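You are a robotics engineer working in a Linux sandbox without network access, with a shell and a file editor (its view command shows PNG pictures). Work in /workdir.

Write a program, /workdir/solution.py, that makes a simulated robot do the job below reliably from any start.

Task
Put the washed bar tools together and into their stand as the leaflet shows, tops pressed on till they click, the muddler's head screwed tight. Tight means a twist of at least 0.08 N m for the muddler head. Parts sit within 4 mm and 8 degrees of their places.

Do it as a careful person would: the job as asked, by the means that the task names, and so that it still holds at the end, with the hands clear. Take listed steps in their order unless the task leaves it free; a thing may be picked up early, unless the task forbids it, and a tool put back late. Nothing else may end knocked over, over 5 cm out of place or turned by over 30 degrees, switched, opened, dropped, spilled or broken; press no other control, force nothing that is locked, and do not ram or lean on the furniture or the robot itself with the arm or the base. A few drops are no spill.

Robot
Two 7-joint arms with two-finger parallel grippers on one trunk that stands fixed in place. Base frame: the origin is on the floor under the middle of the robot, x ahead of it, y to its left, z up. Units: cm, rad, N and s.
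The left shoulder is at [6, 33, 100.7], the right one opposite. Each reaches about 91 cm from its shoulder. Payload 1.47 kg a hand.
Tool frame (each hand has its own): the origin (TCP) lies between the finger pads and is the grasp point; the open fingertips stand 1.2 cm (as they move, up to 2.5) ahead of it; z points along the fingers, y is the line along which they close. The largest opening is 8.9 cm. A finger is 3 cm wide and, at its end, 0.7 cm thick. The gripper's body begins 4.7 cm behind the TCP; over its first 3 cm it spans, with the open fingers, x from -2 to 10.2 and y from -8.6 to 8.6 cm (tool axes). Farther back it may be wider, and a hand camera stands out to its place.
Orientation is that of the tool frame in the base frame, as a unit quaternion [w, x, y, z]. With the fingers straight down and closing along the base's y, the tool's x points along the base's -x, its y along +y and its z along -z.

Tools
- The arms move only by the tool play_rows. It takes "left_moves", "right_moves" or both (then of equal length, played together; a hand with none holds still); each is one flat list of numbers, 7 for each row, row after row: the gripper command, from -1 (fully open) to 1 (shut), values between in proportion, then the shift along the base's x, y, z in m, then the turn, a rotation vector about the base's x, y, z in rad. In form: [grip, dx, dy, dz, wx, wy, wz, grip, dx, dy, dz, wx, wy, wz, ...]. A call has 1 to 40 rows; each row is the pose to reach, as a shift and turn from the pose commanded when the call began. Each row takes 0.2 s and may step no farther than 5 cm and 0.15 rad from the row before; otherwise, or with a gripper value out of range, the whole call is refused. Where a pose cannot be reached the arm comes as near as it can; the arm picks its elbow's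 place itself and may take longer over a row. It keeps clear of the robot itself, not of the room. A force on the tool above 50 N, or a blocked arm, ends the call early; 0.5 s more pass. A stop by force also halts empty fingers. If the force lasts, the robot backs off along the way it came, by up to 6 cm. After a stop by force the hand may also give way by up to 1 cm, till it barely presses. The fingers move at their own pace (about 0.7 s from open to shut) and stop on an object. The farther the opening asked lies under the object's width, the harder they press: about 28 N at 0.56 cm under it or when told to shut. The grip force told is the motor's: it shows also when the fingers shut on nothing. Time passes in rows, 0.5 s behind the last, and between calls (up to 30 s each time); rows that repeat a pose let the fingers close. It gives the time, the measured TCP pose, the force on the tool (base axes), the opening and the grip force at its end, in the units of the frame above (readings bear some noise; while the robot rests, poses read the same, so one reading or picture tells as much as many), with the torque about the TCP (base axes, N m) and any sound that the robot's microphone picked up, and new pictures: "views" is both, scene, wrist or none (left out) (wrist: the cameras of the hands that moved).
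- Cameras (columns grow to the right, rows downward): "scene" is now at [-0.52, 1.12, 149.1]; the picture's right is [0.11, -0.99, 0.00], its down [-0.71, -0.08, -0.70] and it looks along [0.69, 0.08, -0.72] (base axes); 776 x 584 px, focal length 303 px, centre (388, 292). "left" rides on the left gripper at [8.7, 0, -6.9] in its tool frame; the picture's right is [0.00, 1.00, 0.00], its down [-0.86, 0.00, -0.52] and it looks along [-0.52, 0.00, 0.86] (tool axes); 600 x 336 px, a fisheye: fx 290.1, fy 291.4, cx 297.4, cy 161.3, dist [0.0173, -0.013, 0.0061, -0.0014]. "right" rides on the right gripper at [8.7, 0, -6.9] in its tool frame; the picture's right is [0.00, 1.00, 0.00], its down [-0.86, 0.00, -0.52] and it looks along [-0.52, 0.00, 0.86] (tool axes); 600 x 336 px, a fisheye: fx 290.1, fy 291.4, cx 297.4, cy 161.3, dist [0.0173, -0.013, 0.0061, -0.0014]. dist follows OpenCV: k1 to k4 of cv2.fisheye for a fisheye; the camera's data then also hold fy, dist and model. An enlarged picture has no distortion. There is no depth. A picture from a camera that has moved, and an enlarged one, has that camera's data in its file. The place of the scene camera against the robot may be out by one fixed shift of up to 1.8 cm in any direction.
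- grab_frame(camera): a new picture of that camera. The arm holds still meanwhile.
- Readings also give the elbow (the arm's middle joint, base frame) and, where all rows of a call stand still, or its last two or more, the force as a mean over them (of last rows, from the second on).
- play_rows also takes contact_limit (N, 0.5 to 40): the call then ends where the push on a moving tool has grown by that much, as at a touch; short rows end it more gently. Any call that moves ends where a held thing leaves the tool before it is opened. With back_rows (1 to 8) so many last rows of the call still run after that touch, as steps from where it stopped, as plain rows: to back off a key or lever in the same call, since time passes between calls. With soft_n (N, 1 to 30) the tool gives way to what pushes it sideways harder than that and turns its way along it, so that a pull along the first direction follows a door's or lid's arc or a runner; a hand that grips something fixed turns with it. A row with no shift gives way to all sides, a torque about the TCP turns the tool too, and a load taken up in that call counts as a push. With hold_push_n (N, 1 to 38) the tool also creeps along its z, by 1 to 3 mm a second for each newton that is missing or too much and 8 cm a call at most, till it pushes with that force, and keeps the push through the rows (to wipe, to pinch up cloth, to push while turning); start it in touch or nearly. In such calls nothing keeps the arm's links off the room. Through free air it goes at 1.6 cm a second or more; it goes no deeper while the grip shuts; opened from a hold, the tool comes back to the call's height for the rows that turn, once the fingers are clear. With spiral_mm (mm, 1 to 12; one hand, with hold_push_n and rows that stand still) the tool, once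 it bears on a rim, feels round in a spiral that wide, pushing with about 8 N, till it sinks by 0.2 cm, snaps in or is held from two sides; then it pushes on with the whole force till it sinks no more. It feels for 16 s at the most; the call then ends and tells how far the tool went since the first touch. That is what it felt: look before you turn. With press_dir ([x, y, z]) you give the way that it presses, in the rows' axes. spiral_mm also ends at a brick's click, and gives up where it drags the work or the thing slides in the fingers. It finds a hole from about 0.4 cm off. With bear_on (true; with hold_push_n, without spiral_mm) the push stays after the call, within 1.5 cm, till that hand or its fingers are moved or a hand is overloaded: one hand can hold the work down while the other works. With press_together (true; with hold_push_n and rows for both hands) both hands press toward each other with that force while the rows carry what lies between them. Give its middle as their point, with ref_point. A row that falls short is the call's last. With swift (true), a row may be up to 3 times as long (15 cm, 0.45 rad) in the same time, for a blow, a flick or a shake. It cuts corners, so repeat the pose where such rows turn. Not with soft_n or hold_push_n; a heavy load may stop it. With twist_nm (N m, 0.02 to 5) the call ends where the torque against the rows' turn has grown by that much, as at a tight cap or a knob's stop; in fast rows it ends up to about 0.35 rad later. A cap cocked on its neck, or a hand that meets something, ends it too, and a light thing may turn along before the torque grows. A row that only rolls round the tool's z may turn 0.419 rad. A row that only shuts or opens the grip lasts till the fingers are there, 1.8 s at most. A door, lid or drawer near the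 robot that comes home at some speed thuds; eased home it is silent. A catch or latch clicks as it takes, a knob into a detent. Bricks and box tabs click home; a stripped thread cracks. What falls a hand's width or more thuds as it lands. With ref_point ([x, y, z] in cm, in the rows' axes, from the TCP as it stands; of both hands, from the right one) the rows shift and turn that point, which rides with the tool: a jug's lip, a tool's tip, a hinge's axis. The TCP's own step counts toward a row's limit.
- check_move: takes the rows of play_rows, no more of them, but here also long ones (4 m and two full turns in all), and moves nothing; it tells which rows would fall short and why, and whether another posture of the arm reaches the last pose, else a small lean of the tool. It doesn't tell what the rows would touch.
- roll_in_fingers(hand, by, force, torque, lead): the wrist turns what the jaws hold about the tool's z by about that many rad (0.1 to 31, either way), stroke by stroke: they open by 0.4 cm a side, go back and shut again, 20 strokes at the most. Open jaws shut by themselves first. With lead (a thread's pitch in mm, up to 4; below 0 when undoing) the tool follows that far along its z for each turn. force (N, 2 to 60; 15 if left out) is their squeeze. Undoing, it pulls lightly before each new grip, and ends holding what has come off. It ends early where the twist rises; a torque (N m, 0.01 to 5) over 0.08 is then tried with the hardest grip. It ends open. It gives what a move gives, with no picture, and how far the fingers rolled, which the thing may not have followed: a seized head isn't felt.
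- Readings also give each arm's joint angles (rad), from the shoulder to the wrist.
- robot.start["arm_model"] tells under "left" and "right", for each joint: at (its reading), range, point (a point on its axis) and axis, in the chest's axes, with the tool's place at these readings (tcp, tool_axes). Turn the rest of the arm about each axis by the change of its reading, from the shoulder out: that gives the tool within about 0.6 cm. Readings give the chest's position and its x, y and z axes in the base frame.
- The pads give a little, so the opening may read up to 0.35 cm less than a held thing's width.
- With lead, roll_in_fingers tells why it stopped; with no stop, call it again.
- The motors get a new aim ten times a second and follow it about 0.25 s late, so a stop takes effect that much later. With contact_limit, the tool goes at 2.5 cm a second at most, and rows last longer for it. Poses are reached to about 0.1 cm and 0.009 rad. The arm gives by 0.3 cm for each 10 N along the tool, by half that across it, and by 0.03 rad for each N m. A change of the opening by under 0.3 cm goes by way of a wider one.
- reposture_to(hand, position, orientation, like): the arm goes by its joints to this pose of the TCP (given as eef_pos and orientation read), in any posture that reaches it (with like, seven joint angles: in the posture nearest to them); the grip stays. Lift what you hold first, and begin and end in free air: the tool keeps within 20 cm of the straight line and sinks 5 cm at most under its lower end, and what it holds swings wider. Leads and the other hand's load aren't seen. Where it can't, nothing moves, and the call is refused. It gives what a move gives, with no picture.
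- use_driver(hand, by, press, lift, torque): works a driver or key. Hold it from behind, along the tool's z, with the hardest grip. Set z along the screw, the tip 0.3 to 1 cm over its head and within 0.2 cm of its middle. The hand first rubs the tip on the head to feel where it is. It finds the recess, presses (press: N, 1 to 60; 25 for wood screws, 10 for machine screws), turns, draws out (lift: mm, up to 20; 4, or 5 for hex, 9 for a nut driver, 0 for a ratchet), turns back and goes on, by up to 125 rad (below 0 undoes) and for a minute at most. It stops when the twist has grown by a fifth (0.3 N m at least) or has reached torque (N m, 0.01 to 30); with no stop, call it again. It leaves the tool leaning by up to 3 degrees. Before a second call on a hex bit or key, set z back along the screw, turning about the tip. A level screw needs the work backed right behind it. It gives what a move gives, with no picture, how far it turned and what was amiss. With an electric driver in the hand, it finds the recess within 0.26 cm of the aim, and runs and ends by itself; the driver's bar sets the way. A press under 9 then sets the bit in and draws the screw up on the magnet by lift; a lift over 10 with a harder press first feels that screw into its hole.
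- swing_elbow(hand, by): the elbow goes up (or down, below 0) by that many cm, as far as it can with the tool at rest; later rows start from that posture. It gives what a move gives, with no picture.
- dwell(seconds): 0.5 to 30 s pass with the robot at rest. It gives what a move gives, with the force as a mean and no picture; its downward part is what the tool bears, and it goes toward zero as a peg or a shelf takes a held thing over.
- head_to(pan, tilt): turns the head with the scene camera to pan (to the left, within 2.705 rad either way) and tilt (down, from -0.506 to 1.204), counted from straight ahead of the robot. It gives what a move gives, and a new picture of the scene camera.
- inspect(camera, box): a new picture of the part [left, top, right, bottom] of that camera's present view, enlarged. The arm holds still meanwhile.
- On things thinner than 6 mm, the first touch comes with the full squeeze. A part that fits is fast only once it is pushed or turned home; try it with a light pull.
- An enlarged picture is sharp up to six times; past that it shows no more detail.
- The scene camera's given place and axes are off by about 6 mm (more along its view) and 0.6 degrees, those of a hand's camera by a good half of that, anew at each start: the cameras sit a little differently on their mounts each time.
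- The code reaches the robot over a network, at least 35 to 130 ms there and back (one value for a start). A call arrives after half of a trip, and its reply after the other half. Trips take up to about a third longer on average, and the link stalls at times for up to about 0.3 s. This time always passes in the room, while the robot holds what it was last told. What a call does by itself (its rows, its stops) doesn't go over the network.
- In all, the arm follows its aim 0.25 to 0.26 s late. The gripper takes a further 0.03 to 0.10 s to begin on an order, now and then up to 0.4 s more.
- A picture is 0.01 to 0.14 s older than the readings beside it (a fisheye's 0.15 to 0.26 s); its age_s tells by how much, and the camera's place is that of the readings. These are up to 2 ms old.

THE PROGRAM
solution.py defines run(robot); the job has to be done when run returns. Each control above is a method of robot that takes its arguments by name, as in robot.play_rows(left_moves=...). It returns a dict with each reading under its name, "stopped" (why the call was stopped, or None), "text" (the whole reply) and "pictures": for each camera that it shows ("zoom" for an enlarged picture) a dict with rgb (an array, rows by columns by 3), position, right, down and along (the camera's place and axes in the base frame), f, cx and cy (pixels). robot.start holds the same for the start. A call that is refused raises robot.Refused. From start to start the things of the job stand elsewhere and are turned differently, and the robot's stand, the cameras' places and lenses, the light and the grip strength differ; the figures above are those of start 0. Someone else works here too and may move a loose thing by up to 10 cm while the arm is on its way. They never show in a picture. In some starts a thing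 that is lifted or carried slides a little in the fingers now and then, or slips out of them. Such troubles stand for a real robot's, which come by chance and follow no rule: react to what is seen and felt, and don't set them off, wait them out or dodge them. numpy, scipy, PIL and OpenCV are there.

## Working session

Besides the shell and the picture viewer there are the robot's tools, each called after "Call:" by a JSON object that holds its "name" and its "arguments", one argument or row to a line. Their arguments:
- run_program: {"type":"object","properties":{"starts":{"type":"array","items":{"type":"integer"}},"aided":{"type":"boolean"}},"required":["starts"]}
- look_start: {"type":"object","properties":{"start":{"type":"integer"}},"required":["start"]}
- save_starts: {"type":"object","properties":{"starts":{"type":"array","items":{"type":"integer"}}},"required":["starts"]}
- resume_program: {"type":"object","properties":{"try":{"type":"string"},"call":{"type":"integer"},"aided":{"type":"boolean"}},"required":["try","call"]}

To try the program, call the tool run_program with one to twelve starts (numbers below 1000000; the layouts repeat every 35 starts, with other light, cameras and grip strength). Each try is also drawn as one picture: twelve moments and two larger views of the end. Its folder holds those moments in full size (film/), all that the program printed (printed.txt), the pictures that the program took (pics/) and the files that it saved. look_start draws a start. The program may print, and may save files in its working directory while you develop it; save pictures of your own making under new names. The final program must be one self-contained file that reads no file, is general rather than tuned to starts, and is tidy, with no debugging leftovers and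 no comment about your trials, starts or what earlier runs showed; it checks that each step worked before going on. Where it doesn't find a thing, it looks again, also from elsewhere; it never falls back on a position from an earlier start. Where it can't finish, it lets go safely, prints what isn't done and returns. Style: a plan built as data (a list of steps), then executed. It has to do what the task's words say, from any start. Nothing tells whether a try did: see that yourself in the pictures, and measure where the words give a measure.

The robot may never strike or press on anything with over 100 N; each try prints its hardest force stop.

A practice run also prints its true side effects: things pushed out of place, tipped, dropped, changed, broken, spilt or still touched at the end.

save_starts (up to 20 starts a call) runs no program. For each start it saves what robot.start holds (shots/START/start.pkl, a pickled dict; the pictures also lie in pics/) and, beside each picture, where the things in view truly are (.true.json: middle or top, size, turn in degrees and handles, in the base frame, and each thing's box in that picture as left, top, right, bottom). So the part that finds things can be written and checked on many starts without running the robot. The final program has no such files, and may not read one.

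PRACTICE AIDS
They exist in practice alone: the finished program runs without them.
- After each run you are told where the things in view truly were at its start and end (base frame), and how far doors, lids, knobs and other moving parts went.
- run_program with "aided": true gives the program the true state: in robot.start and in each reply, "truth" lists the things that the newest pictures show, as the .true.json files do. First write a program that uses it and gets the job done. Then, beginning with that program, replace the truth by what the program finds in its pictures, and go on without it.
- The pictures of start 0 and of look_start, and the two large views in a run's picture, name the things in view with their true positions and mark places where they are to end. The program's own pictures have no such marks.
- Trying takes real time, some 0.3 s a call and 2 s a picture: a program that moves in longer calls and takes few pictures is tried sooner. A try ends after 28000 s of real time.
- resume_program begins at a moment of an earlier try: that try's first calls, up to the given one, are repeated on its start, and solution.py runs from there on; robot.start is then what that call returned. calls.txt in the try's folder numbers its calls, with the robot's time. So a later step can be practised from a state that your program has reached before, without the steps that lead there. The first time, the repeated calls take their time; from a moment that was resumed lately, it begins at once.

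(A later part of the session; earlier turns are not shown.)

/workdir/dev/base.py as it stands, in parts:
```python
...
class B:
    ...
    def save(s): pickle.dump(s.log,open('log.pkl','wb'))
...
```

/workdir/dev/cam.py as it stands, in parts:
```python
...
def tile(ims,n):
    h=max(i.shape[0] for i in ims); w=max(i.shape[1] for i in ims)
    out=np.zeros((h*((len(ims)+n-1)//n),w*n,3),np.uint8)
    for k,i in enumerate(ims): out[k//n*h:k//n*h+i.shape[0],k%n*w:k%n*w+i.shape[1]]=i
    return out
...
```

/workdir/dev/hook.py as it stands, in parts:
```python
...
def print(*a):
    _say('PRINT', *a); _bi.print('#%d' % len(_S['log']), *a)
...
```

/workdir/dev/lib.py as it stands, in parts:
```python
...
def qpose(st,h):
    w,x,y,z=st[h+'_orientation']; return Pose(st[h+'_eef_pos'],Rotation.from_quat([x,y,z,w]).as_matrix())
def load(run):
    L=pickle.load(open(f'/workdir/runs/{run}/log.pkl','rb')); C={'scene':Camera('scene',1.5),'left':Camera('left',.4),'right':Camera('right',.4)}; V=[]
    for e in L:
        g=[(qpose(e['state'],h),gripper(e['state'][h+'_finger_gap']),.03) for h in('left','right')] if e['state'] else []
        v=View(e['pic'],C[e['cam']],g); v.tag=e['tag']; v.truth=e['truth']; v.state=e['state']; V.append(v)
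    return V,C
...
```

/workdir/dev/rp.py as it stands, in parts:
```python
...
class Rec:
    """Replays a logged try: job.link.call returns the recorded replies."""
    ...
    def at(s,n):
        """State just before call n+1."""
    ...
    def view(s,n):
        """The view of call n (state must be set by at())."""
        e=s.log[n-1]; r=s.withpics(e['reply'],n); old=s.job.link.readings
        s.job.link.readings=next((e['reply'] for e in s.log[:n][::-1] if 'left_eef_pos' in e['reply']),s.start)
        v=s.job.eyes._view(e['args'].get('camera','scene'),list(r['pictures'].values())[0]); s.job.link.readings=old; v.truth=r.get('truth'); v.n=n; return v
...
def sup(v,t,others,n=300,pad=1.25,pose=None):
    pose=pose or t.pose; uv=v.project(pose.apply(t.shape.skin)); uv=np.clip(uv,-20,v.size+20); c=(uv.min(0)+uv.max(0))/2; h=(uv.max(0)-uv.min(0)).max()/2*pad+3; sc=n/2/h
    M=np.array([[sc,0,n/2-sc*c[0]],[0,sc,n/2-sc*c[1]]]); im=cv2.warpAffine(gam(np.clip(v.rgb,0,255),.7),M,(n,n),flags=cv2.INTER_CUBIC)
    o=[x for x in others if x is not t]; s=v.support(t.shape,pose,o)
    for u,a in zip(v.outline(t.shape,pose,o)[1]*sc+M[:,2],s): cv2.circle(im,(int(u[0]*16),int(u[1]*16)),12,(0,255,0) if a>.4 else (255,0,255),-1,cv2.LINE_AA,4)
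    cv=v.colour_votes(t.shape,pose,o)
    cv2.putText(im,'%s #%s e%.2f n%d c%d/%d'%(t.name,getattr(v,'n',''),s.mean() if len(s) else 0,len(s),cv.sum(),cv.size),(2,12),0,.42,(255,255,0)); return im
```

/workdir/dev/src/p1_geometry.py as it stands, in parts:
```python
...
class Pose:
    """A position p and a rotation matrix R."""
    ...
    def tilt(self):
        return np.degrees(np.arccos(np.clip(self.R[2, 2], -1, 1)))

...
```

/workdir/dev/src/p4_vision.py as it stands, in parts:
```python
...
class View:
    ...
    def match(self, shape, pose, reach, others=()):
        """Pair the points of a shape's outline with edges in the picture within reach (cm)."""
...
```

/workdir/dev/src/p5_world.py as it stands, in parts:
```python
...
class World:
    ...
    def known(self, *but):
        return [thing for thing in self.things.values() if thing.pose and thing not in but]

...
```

```bash
cd /workdir/dev; cat > e10.py <<'E'
from rp import *
for s in (0,2,4,5,9,13,15):
    d=pickle.load(open(f'../runs/013_start{s}/log.pkl','rb')); last=None; out=[]
    for i,e in enumerate(d['log'][:880]):
        p=e['snap']['things']['stand']
        if p and i>51:
            P=Pose(*p); v=np.r_[P.p[:2],P.yaw]
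            if last is None: v0=v
            if last is None or np.abs(v-last).max()>1e-6: out.append('%d:%.2f,%.2f,%.1f'%(i,*(v-v0)))
            last=v
    print(s,np.round(v0,2),' '.join(out))
R=Rec('013_start9'); ims=[]
for n in (758,767,777):
    R.at(n-1); v=R.view(n); ims.append(sup(v,R.w.stand,R.w.known(),n=530,pad=1.0))
save(tile(ims,3))
E
OMP_NUM_THREADS=1 python3 e10.py
```

```text
0 [71.22  6.81  0.04] 52:0.00,0.00,0.0 68:0.02,0.01,-0.0 81:0.04,-0.01,-0.0 102:0.04,-0.02,-0.0 166:0.02,-0.01,-0.0 178:0.02,-0.01,-0.1 199:-0.01,-0.02,-0.0 209:0.02,-0.05,-0.1 230:0.02,-0.02,-0.1 240:0.04,-0.05,-0.0 263:0.00,-0.01,0.0 272:0.00,-0.04,-0.0 294:0.04,0.01,-0.0 303:0.02,-0.02,-0.0 324:0.03,0.01,0.1 332:0.01,-0.01,0.1 353:0.03,-0.03,-0.0 388:0.03,-0.02,-0.0 439:-0.03,-0.04,0.0 535:0.04,-0.02,0.0 544:0.02,-0.02,-0.0 566:0.07,0.01,-0.0 578:0.02,-0.00,-0.0 599:0.03,-0.04,-0.0 611:0.01,-0.05,-0.1 634:-0.02,-0.01,-0.0 642:-0.02,-0.03,-0.0 664:-0.00,-0.02,-0.0 672:-0.02,-0.02,0.0 694:-0.03,-0.12,-0.0 702:-0.07,-0.14,-0.1
2 [66.26  6.82 -0.09] 52:0.00,0.00,0.0 69:-0.02,0.05,-0.0 79:-0.01,0.06,0.0 100:0.02,0.04,-0.0 170:0.02,-0.00,0.0 182:0.02,0.02,-0.1 203:-0.03,-0.01,0.0 211:-0.02,-0.00,-0.0 233:-0.00,-0.01,0.0 244:0.01,-0.01,0.0 267:0.01,-0.01,0.0 278:0.01,-0.01,-0.0 304:0.06,0.07,-0.0 312:0.04,0.04,0.0 333:0.05,0.06,0.1 367:-0.00,0.02,0.0 403:0.07,0.04,-0.0 426:-0.00,0.05,-0.1 522:-0.01,0.10,-0.0 530:0.01,0.11,0.0 551:0.00,0.10,-0.0 563:0.01,0.11,0.0 584:-0.01,0.21,0.1 589:0.02,0.24,0.4 601:-0.01,0.19,0.2 623:0.01,0.04,0.1 633:0.02,0.04,0.0 655:-0.01,0.05,-0.0 667:-0.03,0.06,0.0 689:-0.02,0.07,0.0 701:-0.04,0.13,0.0
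4 [71.23 -3.12  0.07] 52:0.00,0.00,0.0 68:0.01,-0.01,-0.0 76:0.02,-0.03,-0.0 97:0.03,-0.01,0.0 160:0.05,-0.08,0.0 170:0.07,-0.07,-0.1 225:0.03,-0.07,0.0 234:0.04,-0.03,-0.0 255:0.05,-0.09,-0.0 265:0.06,-0.08,-0.0 287:0.05,-0.08,0.0 295:0.08,-0.05,-0.0 317:-0.03,-0.02,0.0 326:-0.01,-0.04,-0.0 347:0.03,-0.01,-0.0 379:0.07,-0.05,0.0 413:-0.01,0.00,0.0 461:-0.05,0.01,-0.0 577:0.03,0.04,-0.1 586:0.04,0.04,0.0 607:0.05,0.00,-0.0 617:0.05,0.02,0.0 638:0.07,-0.05,-0.0 647:0.04,-0.04,-0.1 668:0.04,-0.14,0.0 677:0.03,-0.14,-0.0 699:0.02,0.02,-0.0 709:0.01,0.02,0.0 730:0.00,-0.16,-0.0 741:0.02,-0.16,-0.1
5 [71.18  6.81  0.15] 52:0.00,0.00,0.0 68:0.02,0.00,-0.0 77:0.03,0.00,-0.1 98:0.02,-0.02,-0.0 162:-0.01,-0.04,0.1 174:-0.01,-0.04,-0.0 195:-0.02,-0.07,-0.0 203:0.00,-0.05,-0.0 224:0.01,-0.05,-0.0 236:0.00,-0.04,0.0 258:-0.01,-0.03,-0.0 270:-0.01,-0.03,0.0 292:-0.01,-0.00,-0.0 300:0.01,0.01,-0.1 321:0.01,0.02,-0.1 332:-0.01,0.01,-0.1 353:0.03,-0.01,0.0 384:0.01,-0.00,-0.0 658:-0.03,0.07,-0.0 770:0.05,0.10,-0.1 780:0.04,0.10,-0.0 802:0.03,0.13,-0.1 811:-0.01,0.15,-0.0 832:0.00,0.21,0.3 840:-0.00,0.19,0.0 861:-0.04,0.05,-0.0 871:0.00,0.09,-0.0
9 [66.2   6.78 -0.07] 52:0.00,0.00,0.0 77:0.01,-0.04,-0.0 85:0.02,-0.04,-0.0 106:0.03,-0.04,-0.0 175:0.02,-0.04,0.1 185:0.01,-0.03,0.1 194:0.02,-0.04,0.0 215:-0.02,0.04,0.0 224:0.00,0.02,-0.0 245:0.01,0.02,-0.0 257:0.01,0.03,-0.0 279:0.02,0.05,-0.0 288:0.04,0.02,0.0 300:0.03,-0.04,0.1 311:0.02,-0.03,0.1 323:0.04,-0.04,0.0 344:0.05,-0.05,0.1 356:0.05,-0.06,0.1 377:0.02,0.02,-0.0 427:0.03,-0.04,0.0 500:-0.04,-0.04,0.2 592:0.02,-0.05,0.0 602:0.02,-0.04,0.0 623:0.02,0.00,-0.1 636:0.01,-0.02,-0.0 657:0.02,0.01,0.0 669:-0.02,0.03,-0.1 691:0.00,-0.01,-0.1 703:0.03,-0.04,-0.0 724:0.03,0.04,-0.0 736:0.07,0.06,-0.0 758:0.30,0.26,-0.5
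13 [71.24 -3.24  0.05] 52:0.00,0.00,0.0 80:0.03,-0.00,-0.0 92:0.05,-0.01,-0.0 114:0.02,-0.01,-0.0 205:0.01,0.01,-0.0 217:0.02,0.01,-0.0 238:0.02,-0.02,-0.0 250:0.01,0.00,0.0 271:0.02,0.00,-0.0 282:0.02,-0.00,0.0 305:0.01,-0.00,-0.0 314:0.02,0.01,-0.0 336:0.01,-0.06,-0.1 348:0.02,-0.07,-0.1 370:0.02,0.00,0.1 379:-0.04,0.05,0.1 400:0.05,0.02,-0.0 435:0.05,0.02,-0.0 458:-0.01,0.01,0.0 553:0.04,-0.02,-0.0 565:0.04,-0.00,0.0 586:0.01,0.00,-0.0 596:0.00,0.01,-0.0 617:-0.02,-0.00,0.0 628:-0.00,0.00,-0.1 650:0.02,-0.00,-0.0 659:0.02,-0.06,-0.0 681:0.00,-0.00,-0.1 693:-0.01,-0.00,-0.0 714:-0.03,-0.03,-0.0 726:-0.03,-0.04,-0.0
15 [56.19  6.78  0.01] 52:0.00,0.00,0.0 69:0.02,0.02,-0.1 78:0.02,0.01,-0.0 99:0.02,0.00,-0.0 164:0.03,-0.02,0.0 173:0.02,-0.05,-0.2 224:0.05,-0.05,-0.0 236:0.06,0.00,-0.0 258:0.00,-0.06,0.0 266:-0.00,-0.02,-0.0 288:0.01,-0.02,-0.0 300:0.01,-0.01,0.0 322:0.02,0.01,-0.0 333:0.01,0.02,0.0 354:0.03,-0.01,0.1 366:0.03,0.00,0.1 390:0.03,0.01,-0.0 425:0.01,0.02,-0.1 444:-0.03,0.00,-0.0 546:0.02,0.01,-0.0 555:0.04,0.03,0.0 576:0.08,-0.01,-0.0 586:0.09,-0.01,0.0 607:0.04,-0.01,-0.0 619:0.04,0.00,-0.0 642:-0.02,-0.05,0.0 651:-0.01,-0.06,0.0 672:0.03,0.01,-0.0 684:0.02,0.00,-0.0 705:0.02,0.03,-0.0 717:-0.00,-0.01,-0.1
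```

View /tmp/a.png

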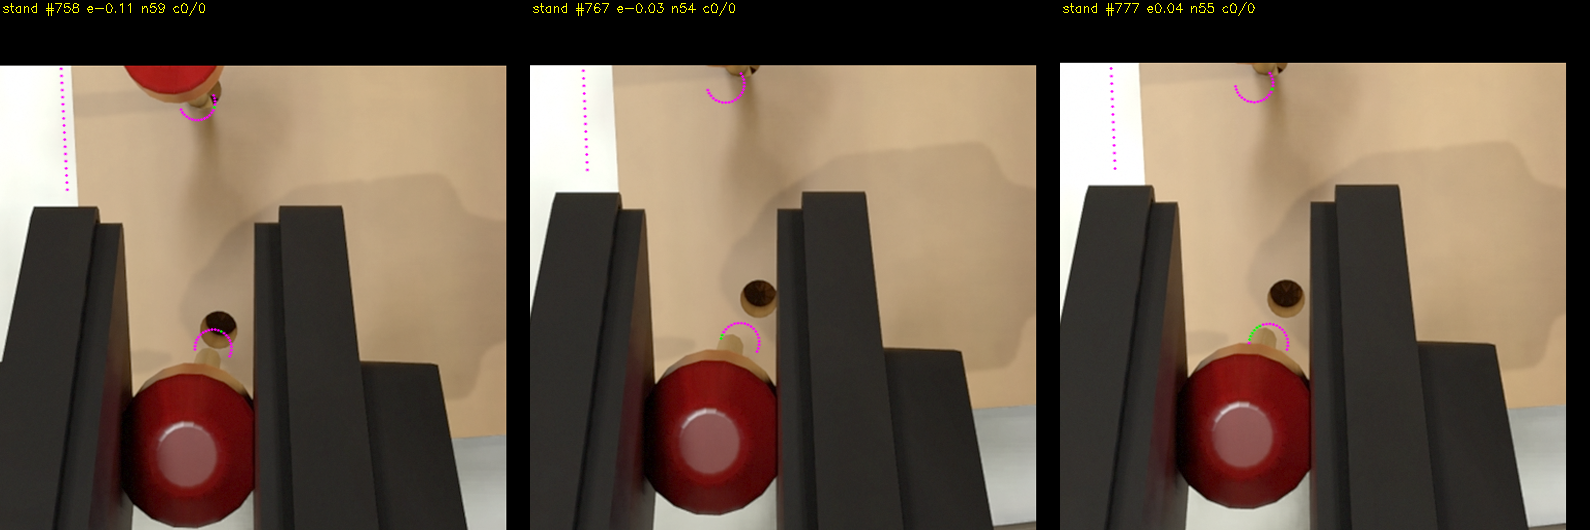

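```bash
cd /workdir; python3 - <<'E'
import re,numpy as np,collections
S=collections.defaultdict(list);C=collections.defaultdict(list)
for s in (0,1,2,4,5,9,13,15):
    last=''
    for l in open(f'runs/013_start{s}/trace.txt'):
        n=re.match(r'#(\d+)',l); n=int(n[1]) if n else 0
        if s==9 and n>755 or s==5 and 420<n<616: continue
        m=re.search(r'in hand (.*?) \[.*tilt ([\d.]+) .*moved \[(.*?)\] score ([\d.]+) n(\d+) (TRUE d\[(.*?)\])?',l)
        if m:
            mv=np.array(m[3].split(),float); d=np.array(m[7].split(),float) if m[7] else np.zeros(3); last=l
            S[m[1].rstrip(' 1234')].append((float(m[4]),np.hypot(*d[:2]),d[2]))
            if abs(mv[2])>.15 or abs(d[2])>.25 or float(m[2])>3 or np.hypot(*mv[:2])>.3: print(s,l[:170].rstrip())
        m=re.search(r'confirm (.*?) \[.*? ([\d.]+)\] tilt.*score ([\d.]+) (TRUE d\[(.*?)\])?',l)
        if m:
            d=np.array(m[5].split(),float) if m[5] else np.zeros(3); C[m[1].rstrip(' 1234')].append((float(m[3]),np.hypot(*d[:2])))
            if float(m[3])<.5 or np.hypot(*d[:2])>.25: print('     ',s,l[:170].rstrip())
        if re.search(r'lower .* False',l): print('  MISS',s,l[:100].rstrip())
for k,v in S.items():
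    v=np.array(v);c=np.array(C[k]); print('%14s hand n%d score min %.2f med %.2f err max %.2f | confirm n%d min %.2f med %.2f err max %.2f'%(k,len(v),v[:,0].min(),np.median(v[:,0]),v[:,1].max(),len(c),c[:,0].min(),np.median(c[:,0]),c[:,1].max()))
E
grep -h -A0 "twist " runs/013_start*/trace.txt | cut -c1-60 | tr '\n' ';'; echo; grep -h heard runs/013_start*/trace.txt | sed 's/.*\(heard[^]]*\).*/\1/' | sort | uniq -c
```

```text
      0 #252 t397 confirm reamer [53.34 -5.94 80.00] tilt 0.0 yaw 0 score 0.49 TRUE d[ 0.04 -0.04  0.  ] yaw 89.0 {'tilt': 0} stand [71.26  6.76] (6s)
      0 #273 t424 confirm reamer [71.19 -5.52 80.80] tilt 0.4 yaw -7 score 0.44 TRUE d[-0.04  0.01 -0.  ] yaw 82.0 {'tilt': 0} stand [71.22  6.77] (7s)
      0 #643 t1009 confirm pick 2 [65.08 1.21 80.80] tilt 3.0 yaw -30 score 0.41 TRUE d[ 0.08 -0.12 -0.  ] yaw -30.0 {'tilt': 3} stand [71.19  6.78] (7s)
      1 #732 t1176 confirm reamer [61.21 -5.37 80.80] tilt 0.5 yaw 20 score 0.44 TRUE d[ 0.02 -0.02 -0.  ] yaw -17.0 {'tilt': 0} stand [61.22  6.78] (5s)
2 #585 t928 in hand pick 1 [60.41 5.15 85.02] tilt 2.2 yaw 12 moved [0.29 0.16 0.14] score 0.70 n8 TRUE d[0.17 0.05 0.11] yaw 11.0 {'tilt': 0}
4 #288 t431 in hand reamer [71.32 -15.46 85.26] tilt 0.7 yaw 24 moved [ 0.   -0.07  0.21] score 0.59 n8 TRUE d[ 0.08 -0.02  0.26] yaw 211.0 {'tilt': 1}
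      4 #296 t443 confirm reamer [71.43 -15.44 80.80] tilt 0.5 yaw 24 score 0.48 TRUE d[ 0.09  0.1  -0.  ] yaw 211.0 {'tilt': 0} stand [71.32 -3.17] (6s)
      5 #271 t432 confirm reamer [71.07 -5.41 80.80] tilt 0.0 yaw 18 score 0.45 TRUE d[-0.13 -0.01  0.  ] yaw 80.0 {'tilt': 0} stand [71.17  6.78] (5s)
5 #416 t646 in hand large thimble [54.48 9.69 80.56] tilt 3.4 yaw 8 moved [ 0.18 -0.14 -0.59] score 0.64 n8 TRUE d[-0.18  0.12  0.56] yaw 200.0 {'tilt': 1}
5 #833 t1211 in hand pick 1 [65.11 5.15 84.78] tilt 2.0 yaw 17 moved [ 0.18  0.19 -0.19] score 0.70 n8 TRUE d[ 0.1   0.04 -0.23] yaw 18.0 {'tilt': 0}
  MISS 9 #181 t301 lower stirrer 2 False short 3.20 off [-0.02 -0.09] (4s)
      9 #289 t471 confirm reamer [66.13 -5.47 80.80] tilt 0.0 yaw 22 score 0.46 TRUE d[ 0.02 -0.07  0.  ] yaw 204.0 {'tilt': 0} stand [66.24  6.8 ] (5s)
9 #465 t738 in hand large thimble [53.21 11.64 80.56] tilt 0.9 yaw 8 moved [-0.21  0.01 -0.76] score 0.64 n8 TRUE d[-0.03 -0.12  0.56] yaw 80.0 {'tilt': 1}
  MISS 9 #476 t749 lower large thimble False short 0.54 off [ 0.18 -0.02] (2s)
9 #482 t753 in hand large thimble [53.19 11.75 80.76] tilt 0.2 yaw 9 moved [-0.05  0.02 -0.23] score 0.67 n2 TRUE d[ 0.   -0.05  0.26] yaw 81.0 {'tilt': 1}
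9 #624 t1018 in hand small thimble [60.56 9.86 84.31] tilt 2.2 yaw 49 moved [ 0.05  0.17 -0.72] score 0.72 n8 TRUE d[0.03 0.07 0.21] yaw 45.0 {'tilt': 1}
      9 #670 t1084 confirm pick 1 [60.04 4.74 80.80] tilt 2.3 yaw 14 score 0.36 TRUE d[ 0.07  0.11 -0.  ] yaw 15.0 {'tilt': 4} stand [66.18  6.81] (6s)
      13 #315 t489 confirm reamer [71.26 -15.44 80.80] tilt 0.1 yaw -1 score 0.48 TRUE d[ 0.05 -0.05  0.  ] yaw 5.0 {'tilt': 0} stand [71.26 -3.22] (6s)
      15 #301 t468 confirm reamer [56.22 -5.44 80.80] tilt 0.2 yaw 24 score 0.46 TRUE d[ 0.   -0.05  0.  ] yaw 241.0 {'tilt': 0} stand [56.19  6.78] (5s)
          body hand n7 score min 0.78 med 0.89 err max 0.12 | confirm n15 min 0.71 med 0.89 err max 0.13
           top hand n7 score min 0.71 med 0.76 err max 0.15 | confirm n14 min 0.72 med 0.82 err max 0.12
           cap hand n7 score min 0.69 med 0.78 err max 0.14 | confirm n14 min 0.74 med 0.81 err max 0.16
       stirrer hand n17 score min 0.63 med 0.83 err max 0.18 | confirm n32 min 0.52 med 0.81 err max 0.15
         julep hand n8 score min 0.48 med 0.86 err max 0.12 | confirm n16 min 0.70 med 0.81 err max 0.13
        reamer hand n10 score min 0.58 med 0.60 err max 0.13 | confirm n20 min 0.44 med 0.53 err max 0.17
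        handle hand n9 score min 0.73 med 0.77 err max 0.11 | confirm n26 min 0.78 med 0.89 err max 0.19
        bottle hand n8 score min 0.66 med 0.70 err max 0.14 | confirm n16 min 0.67 med 0.78 err max 0.18
        pourer hand n8 score min 0.73 med 0.77 err max 0.00 | confirm n16 min 0.67 med 0.79 err max 0.00
          head hand n8 score min 0.66 med 0.68 err max 0.15 | confirm n24 min 0.60 med 0.82 err max 0.19
 large thimble hand n15 score min 0.53 med 0.80 err max 0.22 | confirm n28 min 0.71 med 0.86 err max 0.16
 small thimble hand n8 score min 0.72 med 0.85 err max 0.19 | confirm n16 min 0.75 med 0.95 err max 0.22
          pick hand n32 score min 0.57 med 0.76 err max 0.19 | confirm n62 min 0.36 med 0.80 err max 0.17
#505 t798 twist 0.027 screwed 990 (2s);#507 t800 twist 0.249 screwed 990 (3s);--;#1095 t1781 twist 0.128 screwed 990 (2s);#1097 t1783 twist 0.135 screwed 990 (2s);#1099 t1786 twist 0.099 screwed 990 (2s);#1101 t1788 twist 0.158 screwed 990 (2s);--;#522 t824 twist 0.086 screwed 990 (3s);#524 t826 twist 0.297 screwed 990 (3s);--;#512 t813 twist 0.118 screwed 1080 (3s);#514 t815 twist 0.146 screwed 1080 (3s);#516 t817 twist 0.133 screwed 1080 (2s);#518 t819 twist 0.163 screwed 1080 (3s);--;#492 t782 twist 0.113 screwed 990 (3s);#494 t785 twist 0.196 screwed 990 (3s);--;#524 t816 twist 0.053 screwed 990 (4s);#526 t818 twist 0.139 screwed 990 (2s);#528 t821 twist 0.130 screwed 990 (3s);#530 t823 twist 0.118 screwed 990 (2s);#532 t825 twist 0.066 screwed 990 (2s);#534 t827 twist 0.100 screwed 990 (3s);#536 t829 twist 0.135 screwed 990 (3s);#538 t831 twist 0.066 screwed 990 (3s);#540 t833 twist 0.118 screwed 990 (3s);#542 t835 twist 0.133 screwed 990 (3s);--;#548 t844 twist 0.086 screwed 1080 (3s);#550 t846 twist 0.174 screwed 1080 (2s);--;#729 t1036 twist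 0.099 screwed 1040 (2s);#731 t1038 twist 0.162 screwed 1040 (2s);--;#563 t914 twist 0.095 screwed 990 (3s);#565 t916 twist 0.159 screwed 990 (2s);
     22 heard: snap'
```

```bash
cd /workdir/dev; cat > e10.py <<'E'
from rp import *
for s,a,b in ((9,522,562),(1,1093,1103),(0,503,509),(4,510,520)):
    d=pickle.load(open(f'../runs/013_start{s}/log.pkl','rb')); print(s)
    for i in range(a-1,b):
        e=d['log'][i]; r=e['reply']
        if 'left_eef_pos' in r and (e['name']=='dwell' or 'twist_nm' in e['args'] or i>541 and s==9): print(' ',i+1,e['name'],'yawR %.2f yawL %.2f'%(qpose(r,'right').yaw,qpose(r,'left').yaw),r['right_torque'],r['left_torque'],r['right_wrist_force'],r['right_finger_gap'],r['left_finger_gap'],r['right_grip_force'],(r['stopped'] or '')[:50])
E
python3 e10.py; grep -n "screw" ../runs/013_start9/trace.txt | cut -c1-150 | head -30
```

```text
9
  522 play_rows yawR -219.99 yawL -188.11 [-0.05, -0.03, -0.03] [0.04, -0.11, -0.03] [1.4, 0.9, -0.9] 2.69 2.13 27.7 
  526 play_rows yawR -220.18 yawL -188.11 [-0.05, 0.06, 0.0] [-0.07, -0.06, -0.03] [0.2, 0.0, 2.7] 2.69 2.13 27.3 
  530 play_rows yawR -219.80 yawL -188.03 [-0.05, 0.01, -0.04] [0.07, -0.13, -0.01] [1.7, 1.2, 0.3] 2.69 2.13 27.7 
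  534 play_rows yawR -220.25 yawL -187.94 [-0.06, 0.07, -0.02] [0.0, -0.23, 0.02] [2.0, 0.1, 2.1] 2.68 2.13 28.1 
  538 play_rows yawR -219.81 yawL -187.95 [-0.04, 0.02, 0.01] [0.0, -0.08, -0.02] [0.4, 0.3, 2.5] 2.67 2.13 27.7 
  542 play_rows yawR -219.90 yawL -188.03 [0.02, -0.03, 0.01] [-0.02, -0.1, 0.01] [1.2, 0.5, 2.9] 2.66 2.13 27.8 
  543 play_rows yawR -219.90 yawL -188.03 [0.0, -0.01, 0.03] [-0.02, 0.0, -0.01] [-0.5, 0.6, 0.4] 3.57 2.13 0.0 
  544 play_rows yawR -130.11 yawL -188.03 [0.03, 0.04, 0.03] [0.01, 0.01, 0.02] [0.2, 0.6, 1.1] 3.57 2.13 0.2 
  545 play_rows yawR -130.16 yawL -188.03 [-0.01, -0.01, 0.0] [0.01, -0.01, -0.03] [0.4, -0.1, 0.5] 2.69 2.13 28.1 
  546 play_rows yawR -220.02 yawL -188.11 [-0.07, -0.02, 0.01] [0.13, -0.09, 0.02] [0.9, -0.4, 1.3] 2.69 2.13 27.8 
  547 play_rows yawR -220.02 yawL -188.03 [0.02, 0.03, 0.01] [0.01, 0.0, 0.03] [-0.5, 0.0, -1.0] 3.6 2.13 0.1 
  548 play_rows yawR -130.26 yawL -188.03 [0.02, 0.01, 0.0] [-0.03, 0.01, -0.01] [-0.6, 0.0, 0.0] 3.6 2.13 0.0 
  549 play_rows yawR -129.73 yawL -188.11 [-0.01, 0.03, 0.03] [0.01, 0.02, -0.05] [-1.0, 0.5, 0.6] 2.68 2.13 27.9 
  550 play_rows yawR -220.08 yawL -188.03 [-0.04, 0.02, 0.03] [0.03, -0.03, 0.0] [0.3, 0.2, 0.7] 2.68 2.13 27.4 
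  551 play_rows yawR -219.92 yawL -188.03 [0.0, -0.01, -0.01] [0.03, -0.01, -0.05] [-0.5, 0.5, -0.1] 3.58 2.13 0.0 
  552 play_rows yawR -129.86 yawL -188.03 [0.03, 0.01, 0.01] [0.04, 0.04, 0.02] [0.0, -0.1, -0.7] 3.58 2.13 0.0 
  553 play_rows yawR -129.97 yawL -188.03 [-0.03, -0.02, -0.01] [-0.01, 0.01, 0.0] [-0.2, 0.0, 0.8] 2.7 2.13 27.8 
  554 play_rows yawR -220.03 yawL -187.95 [-0.02, -0.01, 0.01] [0.04, -0.04, -0.04] [-0.2, 0.5, -0.2] 2.7 2.13 27.8 
  555 play_rows yawR -220.03 yawL -188.03 [0.01, -0.01, 0.0] [0.07, -0.02, 0.03] [0.4, -0.2, -0.4] 3.61 2.13 0.0 
  556 play_rows yawR -129.92 yawL -188.03 [0.03, -0.01, 0.05] [-0.01, -0.01, -0.01] [0.2, -0.5, 0.2] 3.61 2.13 0.0 
  557 play_rows yawR -129.98 yawL -188.03 [-0.02, 0.03, -0.01] [0.07, -0.04, -0.02] [-0.5, 0.2, 0.0] 2.72 2.13 28.0 
  558 play_rows yawR -219.92 yawL -188.03 [-0.03, -0.04, -0.01] [0.03, -0.15, -0.02] [2.8, 0.9, 0.3] 2.72 2.13 27.6 
  559 play_rows yawR -219.92 yawL -187.95 [0.0, 0.02, 0.0] [0.02, -0.01, 0.0] [0.1, -0.9, 0.3] 3.53 2.13 0.0 
  560 play_rows yawR -129.96 yawL -188.03 [0.01, -0.01, -0.02] [0.05, 0.02, 0.0] [0.7, -0.4, 0.4] 3.53 2.13 0.1 
  561 play_rows yawR -130.12 yawL -188.03 [-0.02, -0.01, 0.03] [-0.02, -0.01, -0.02] [-0.1, 0.2, -0.6] 2.67 2.13 28.0 
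  562 play_rows yawR -215.27 yawL -187.95 [-0.01, 0.02, -0.13] [-0.02, -0.02, 0.19] [-0.4, 0.6, 0.0] 2.67 2.13 28.0 stopped in row 13 (right hand): the torque grew by
1
  1094 play_rows yawR -226.41 yawL -187.98 [-0.02, 0.0, -0.12] [-0.06, 0.01, 0.12] [0.2, 0.3, 0.1] 2.68 2.13 28.0 stopped in row 13 (right hand): the torque grew by
  1095 dwell yawR -226.41 yawL -188.06 [0.01, 0.03, -0.11] [0.06, 0.0, 0.13] [0.0, 0.3, -0.6] 2.68 2.13 27.9 
  1097 dwell yawR -228.08 yawL -188.38 [0.01, 0.01, 0.11] [0.04, 0.02, -0.15] [0.2, -0.7, 0.4] 2.68 2.13 27.7 
  1099 dwell yawR -229.83 yawL -188.38 [0.0, 0.02, 0.1] [-0.06, 0.04, -0.11] [-0.5, 0.1, 0.5] 2.68 2.13 27.4 
  1101 dwell yawR -231.55 yawL -188.46 [0.02, -0.02, 0.16] [0.01, 0.03, -0.16] [-1.3, -1.0, 0.8] 2.68 2.13 28.0 
0
  504 play_rows yawR -209.67 yawL -172.29 [-0.01, -0.06, 0.02] [-0.02, -0.03, -0.03] [0.4, 0.9, 1.8] 2.66 2.11 27.7 stopped in row 13 (right hand): the torque grew by
  505 dwell yawR -209.67 yawL -172.30 [0.03, 0.02, 0.04] [0.05, 0.01, -0.01] [0.4, 0.1, 0.3] 2.66 2.11 27.8 
  507 dwell yawR -211.23 yawL -172.54 [-0.01, -0.02, 0.24] [0.01, 0.0, -0.24] [0.4, -0.1, -0.3] 2.66 2.11 27.8 
4
  511 play_rows yawR -220.14 yawL -179.76 [-0.04, 0.09, -0.01] [-0.11, -0.06, 0.01] [-0.6, -1.6, 2.6] 2.7 2.14 20.5 
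  515 play_rows yawR -220.17 yawL -179.75 [-0.12, 0.01, -0.02] [-0.17, -0.04, 0.01] [-0.1, -1.5, 1.1] 2.65 2.14 20.8 
  519 play_rows yawR -220.16 yawL -179.84 [-0.12, 0.02, 0.03] [-0.11, -0.1, 0.0] [0.6, -2.1, 1.5] 2.7 2.14 21.1 
132:#443 t706 ===== screw head
133:#443 t706 screwing NONE (0s)
134:#443 t706 screwing left p88 h-8 r1.1 o4.0 arc 0 | right p14 h48 r1.2 o4.5 arc 90 (2s)
146:#493 t768 screwing left p88 h-8 r1.1 o4.0 arc 0 | right p14 h48 r1.2 o4.5 arc 90 (3s)
174:#563 t914 twist 0.095 screwed 990 (3s)
175:#565 t916 twist 0.159 screwed 990 (2s)
```

```bash
cd /workdir/dev; sed -i 's/((9,522,562),(1,1093,1103),(0,503,509),(4,510,520))/((4,522,556),)/' e10.py; python3 e10.py; grep -h "close_on body" ../runs/013_*/trace.txt | cut -c1-80; python3 - <<'E'
import pickle
for s in (0,1,2,4,5,9,13,15):
    d=pickle.load(open(f'../runs/013_start{s}/log.pkl','rb')); print(s,max(e['reply'].get('left_grip_force',0) for e in d['log']),max(e['reply'].get('right_grip_force',0) for e in d['log']))
d=pickle.load(open(f'../runs/013_start1/log.pkl','rb'))
for i in range(62,69):
    e=d['log'][i]; r=e['reply']; print(i+1,e['name'],r.get('left_eef_pos'),r.get('stopped'),[l for l in r['text'].splitlines() if 'heard' in l],[t for t in r.get('truth') or [] if 'body' in t['name']])
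import numpy as np
print(np.array(d['log'][64]['args']['left_moves']).reshape(-1,7).round(3))
E
```

```text
4
  523 play_rows yawR -206.41 yawL -179.68 [-0.04, 0.01, -0.14] [-0.04, 0.02, 0.13] [-0.2, 0.1, 0.2] 2.62 2.14 21.3 stopped in row 12 (right hand): the torque grew by
  524 dwell yawR -206.41 yawL -179.84 [0.02, 0.01, -0.06] [-0.02, -0.02, 0.06] [-0.7, 0.2, 0.4] 2.62 2.14 20.9 
  526 dwell yawR -208.18 yawL -180.24 [0.0, 0.05, 0.14] [-0.07, 0.03, -0.13] [-0.4, 0.0, -0.5] 2.62 2.14 20.4 
  528 dwell yawR -210.08 yawL -180.16 [0.0, 0.02, 0.11] [-0.04, 0.04, -0.13] [-0.8, -0.2, 0.6] 2.62 2.14 21.0 
  530 dwell yawR -212.03 yawL -180.08 [0.0, 0.02, 0.12] [-0.08, 0.01, -0.1] [-0.9, -0.4, -0.6] 2.62 2.14 20.6 
  532 dwell yawR -214.29 yawL -180.16 [-0.04, 0.0, 0.06] [-0.07, 0.01, -0.06] [-1.3, -0.7, 0.3] 2.62 2.14 20.9 
  534 dwell yawR -216.28 yawL -180.24 [0.0, -0.01, 0.1] [-0.07, 0.02, -0.08] [-0.3, -0.5, 0.5] 2.62 2.14 20.8 
  536 dwell yawR -218.10 yawL -180.16 [-0.01, 0.0, 0.14] [-0.04, -0.01, -0.12] [0.0, -0.9, 0.5] 2.62 2.11 20.3 
  538 dwell yawR -220.01 yawL -180.16 [-0.01, -0.11, 0.08] [-0.03, -0.07, -0.04] [1.9, -0.4, -0.3] 2.62 2.11 21.1 
  540 dwell yawR -222.15 yawL -180.16 [0.0, 0.0, 0.12] [-0.03, 0.01, -0.11] [0.6, -0.6, 0.3] 2.62 2.11 20.5 
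  542 dwell yawR -223.96 yawL -180.16 [0.02, 0.0, 0.13] [-0.04, 0.05, -0.14] [-1.1, -1.9, -0.2] 2.62 2.11 20.6 
  547 play_rows yawR -135.10 yawL -180.08 [0.07, 0.06, -0.08] [-0.06, 0.03, 0.04] [-1.6, 0.6, 0.4] 2.67 2.17 20.9 stopped in row 3 (right hand): the torque grew by 
  548 dwell yawR -135.10 yawL -180.08 [0.03, 0.03, -0.11] [-0.03, 0.01, 0.06] [-0.3, 0.8, -0.4] 2.67 2.17 21.5 
  550 dwell yawR -136.39 yawL -180.65 [0.01, 0.01, 0.19] [0.0, 0.02, -0.17] [0.5, -0.6, 0.2] 2.67 2.17 21.2 
#63 t111 close_on body gap 5.58 of 5.64 F[ 0.2 -0.5  0.4] (2s)
#63 t112 close_on body gap 5.61 of 5.64 F[0.1 0.7 0.3] (3s)
#75 t134 close_on body gap 5.63 of 5.64 F[-0.4 -0.1  0.2] (2s)
#64 t114 close_on body gap 5.67 of 5.64 F[ 0.7 -0.3  0. ] (2s)
#64 t115 close_on body gap 5.56 of 5.64 F[-0.6  0.   0.6] (3s)
#63 t105 close_on body gap 5.53 of 5.64 F[-0.8  0.2  0.5] (3s)
#63 t114 close_on body gap 5.52 of 5.64 F[-0.3  0.1 -0.4] (3s)
#72 t123 close_on body gap 5.62 of 5.64 F[-0.6  0.2 -0.1] (2s)
0 28.7 28.5
1 28.6 28.8
2 28.7 28.6
4 21.9 21.7
5 28.7 28.6
9 28.7 28.7
13 28.6 28.8
15 28.6 29.0
63 play_rows [68.94, 34.38, 89.2] None [] [{'name': 'brass shaker body', 'centre': [69.1, 34.4, 84.9], 'size': [5.7, 5.6, 9.8], 'yaw': 173.0, 'tilt': 0, 'foot_top_z': [80.0, 89.8]}]
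64 play_rows [68.91, 34.38, 90.85] None [] [{'name': 'brass shaker body', 'centre': [69.1, 34.4, 86.6], 'size': [5.7, 5.6, 9.8], 'yaw': 173.0, 'tilt': 0, 'foot_top_z': [81.6, 91.5]}]
65 play_rows [61.62, 29.7, 95.84] stopped in row 8 (left hand): the held thing left the tool; the commanded pose is now the measured one [] [{'name': 'brass shaker body', 'centre': [73.5, 41.9, 82.6], 'size': [5.7, 5.6, 9.8], 'yaw': 153.0, 'tilt': 87, 'foot_top_z': [78.4, 86.8]}]
66 play_rows [38.19, 48.21, 113.85] None [] [{'name': 'brass shaker body', 'centre': [73.5, 41.9, 82.6], 'size': [5.7, 5.6, 9.8], 'yaw': 153.0, 'tilt': 87, 'foot_top_z': [78.4, 86.8]}]
67 reposture_to [38.08, 48.0, 113.96] None [] [{'name': 'brass shaker body', 'centre': [73.5, 41.9, 82.6], 'size': [5.7, 5.6, 9.8], 'yaw': 153.0, 'tilt': 87, 'foot_top_z': [78.4, 86.8]}]
68 inspect None None [] [{'name': 'brass shaker body', 'centre': [73.5, 41.9, 82.6], 'size': [5.7, 5.6, 9.8], 'yaw': 153.0, 'tilt': 87, 'foot_top_z': [78.4, 86.8]}]
69 inspect None None [] [{'name': 'brass shaker body', 'centre': [73.5, 41.9, 82.6], 'size': [5.7, 5.6, 9.8], 'yaw': 153.0, 'tilt': 87, 'foot_top_z': [78.4, 86.8]}]
[[ 1.     0.     0.     0.025  0.     0.     0.   ]
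 [ 1.     0.     0.     0.05   0.     0.     0.   ]
 [ 1.     0.     0.     0.05   0.     0.     0.   ]
 [ 1.    -0.02  -0.013  0.05  -0.    -0.    -0.004]
 [ 1.    -0.041 -0.025  0.05  -0.    -0.    -0.009]
 [ 1.    -0.061 -0.038  0.05  -0.001 -0.    -0.013]
 [ 1.    -0.081 -0.051  0.05  -0.001 -0.001 -0.017]
 [ 1.    -0.102 -0.064  0.05  -0.001 -0.001 -0.022]
 [ 1.    -0.122 -0.076  0.05  -0.001 -0.001 -0.026]
 [ 1.    -0.143 -0.089  0.05  -0.001 -0.001 -0.03 ]
 [ 1.    -0.163 -0.102  0.05  -0.002 -0.001 -0.034]
 [ 1.    -0.163 -0.102  0.05  -0.002 -0.001 -0.034]
 [ 1.    -0.146 -0.116  0.05  -0.002 -0.001 -0.039]
 [ 1.    -0.13  -0.131  0.05  -0.002 -0.001 -0.044]
 [ 1.    -0.113 -0.145  0.05  -0.002 -0.002 -0.049]
 [ 1.    -0.096 -0.16   0.05  -0.003 -0.002 -0.054]
 [ 1.    -0.079 -0.175  0.05  -0.003 -0.002 -0.059]
 [ 1.    -0.063 -0.189  0.05  -0.003 -0.002 -0.064]
 [ 1.    -0.046 -0.204  0.05  -0.003 -0.002 -0.069]
 [ 1.    -0.046 -0.204  0.05  -0.003 -0.002 -0.069]
 [ 1.    -0.046 -0.204  0.04  -0.003 -0.002 -0.069]]
```

View /workdir/runs/013_start1/film.png

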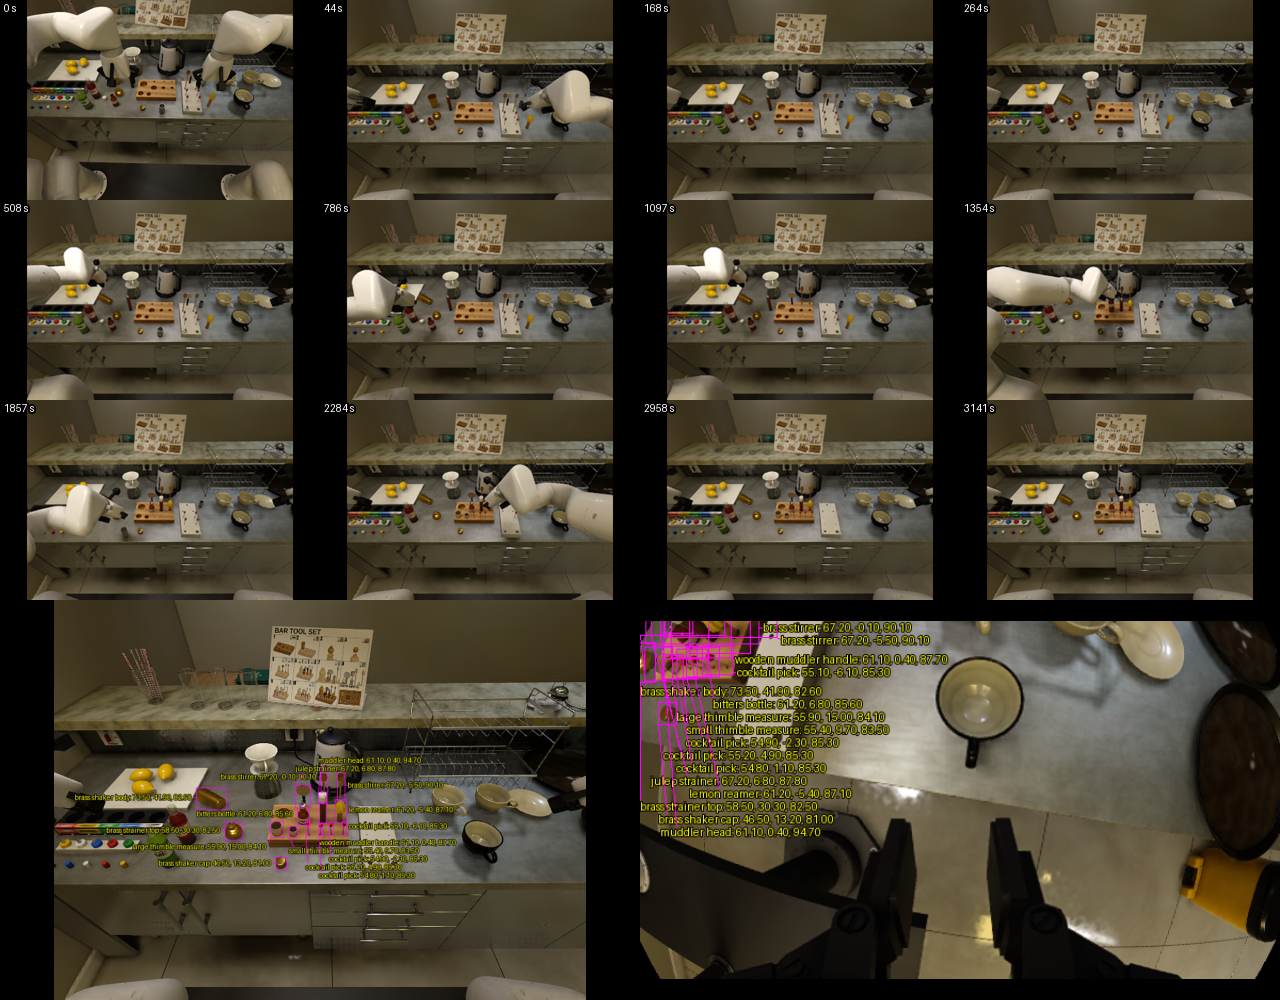

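```bash
cd /workdir; for p in "0 673" "2 117" "5 749" "9 55" "9 394" "9 406" "13 59"; do set -- $p; echo "-- $p"; grep -B2 -A2 "^#$2 .*PRINT" runs/013_start$1/trace.txt | cut -c1-200; done; cd dev; cat > e10.py <<'E'
from rp import *
ims=[]
for s,n,name in ((0,673,'pick 3'),(0,672,'pick 3'),(2,117,'red syrup'),(9,55,'red syrup'),(9,394,'small thimble'),(9,405,'head'),(5,748,'large thimble'),(13,58,'body'),(9,669,'pick 1'),(9,670,'pick 1')):
    R=Rec(f'013_start{s}'); R.at(n-1); v=R.view(n); ims.append(sup(v,R.w[name],R.w.known(),n=320,pad=1.6))
save(tile(ims,5))
E
OMP_NUM_THREADS=1 python3 e10.py
```

```text
-- 0 673
#668 t1056    play_rows left {'contact_limit': 3} [] stopped in row 27 (left hand): the force on the tool changed by as much as was asked; the  [64.96, -2.26, 90.55] F [0.5, -0.4, 0.6] T [-0.01, -0.03
#668 t1056 lower pick 3 True short -0.00 off [-0.03  0.13] (11s)
#673 t1060 PRINT pick 3: the pick 3 is not where it was
#677 t1068 identify [('pick 3', '[65.10 -2.37 80.80] tilt 4.1 yaw 0', np.True_)] (0s)
#677 t1068 ===== put pick 4
-- 2 117
#113 t184 ===== press_on cap
#113 t184 transfer cap left p25 h-20 r1.6 o4.3 -> left p25 h-17 r1.6 o4.9 (2s)
#117 t192 PRINT cap: no longer in place: red syrup
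#121 t197 identify [('red syrup', '[61.08 45.05 80.00] tilt 0.0 yaw 0', np.False_)] (1s)
#121 t197 ===== press_on cap
-- 5 749
#741 t1058 ===== put large thimble
#741 t1058 transfer large thimble left p30 h-25 r1.6 o5.2 -> left p30 h-17 r1.6 o5.2 (0s)
#749 t1074 PRINT large thimble: the large thimble is not where it was
#753 t1080 identify [('large thimble', '[55.62 4.68 80.00] tilt 0.0 yaw 0', np.False_)] (2s)
#753 t1080 ===== put large thimble
-- 9 55
#51 t64 ===== put body
#51 t64 transfer body left p30 h34 r1.6 o6.8 -> left p30 h-17 r1.6 o7.4 (1s)
#55 t99 PRINT body: no longer in place: red syrup
#59 t103 identify [('red syrup', '[61.03 45.03 80.00] tilt 0.0 yaw 0', np.False_)] (0s)
#59 t103 ===== put body
-- 9 394
#390 t621 ===== put head
#390 t621 transfer head left p22 h-21 r1.6 o4.5 -> left p22 h-29 r1.6 o4.5 (0s)
#394 t628 PRINT head: no longer in place: small thimble
#398 t634 identify [('small thimble', '[59.79 -29.39 80.00] tilt 0.0 yaw 0', np.True_)] (2s)
#398 t634 ===== put head
-- 9 406
#398 t634 ===== put head
#398 t634 transfer head left p22 h-21 r1.6 o4.5 -> left p22 h-29 r1.6 o4.5 (1s)
#406 t650 PRINT head: the head is not where it was
#410 t656 identify [('head', '[53.96 24.47 80.00] tilt 0.0 yaw 0', np.False_)] (2s)
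#410 t656 ===== put head
-- 13 59
#51 t64 ===== put body
#51 t64 transfer body left p30 h-20 r1.6 o7.4 -> left p30 h-23 r1.6 o7.4 (0s)
#59 t105 PRINT body: the body is not where it was
#63 t111 identify [('body', '[65.40 12.87 80.00] tilt 0.0 yaw 0', np.False_), ('pourer', '[56.14 -25.32 82.50] tilt 0.0 yaw 1', False)] (3s)
#63 t111 ===== put body
```

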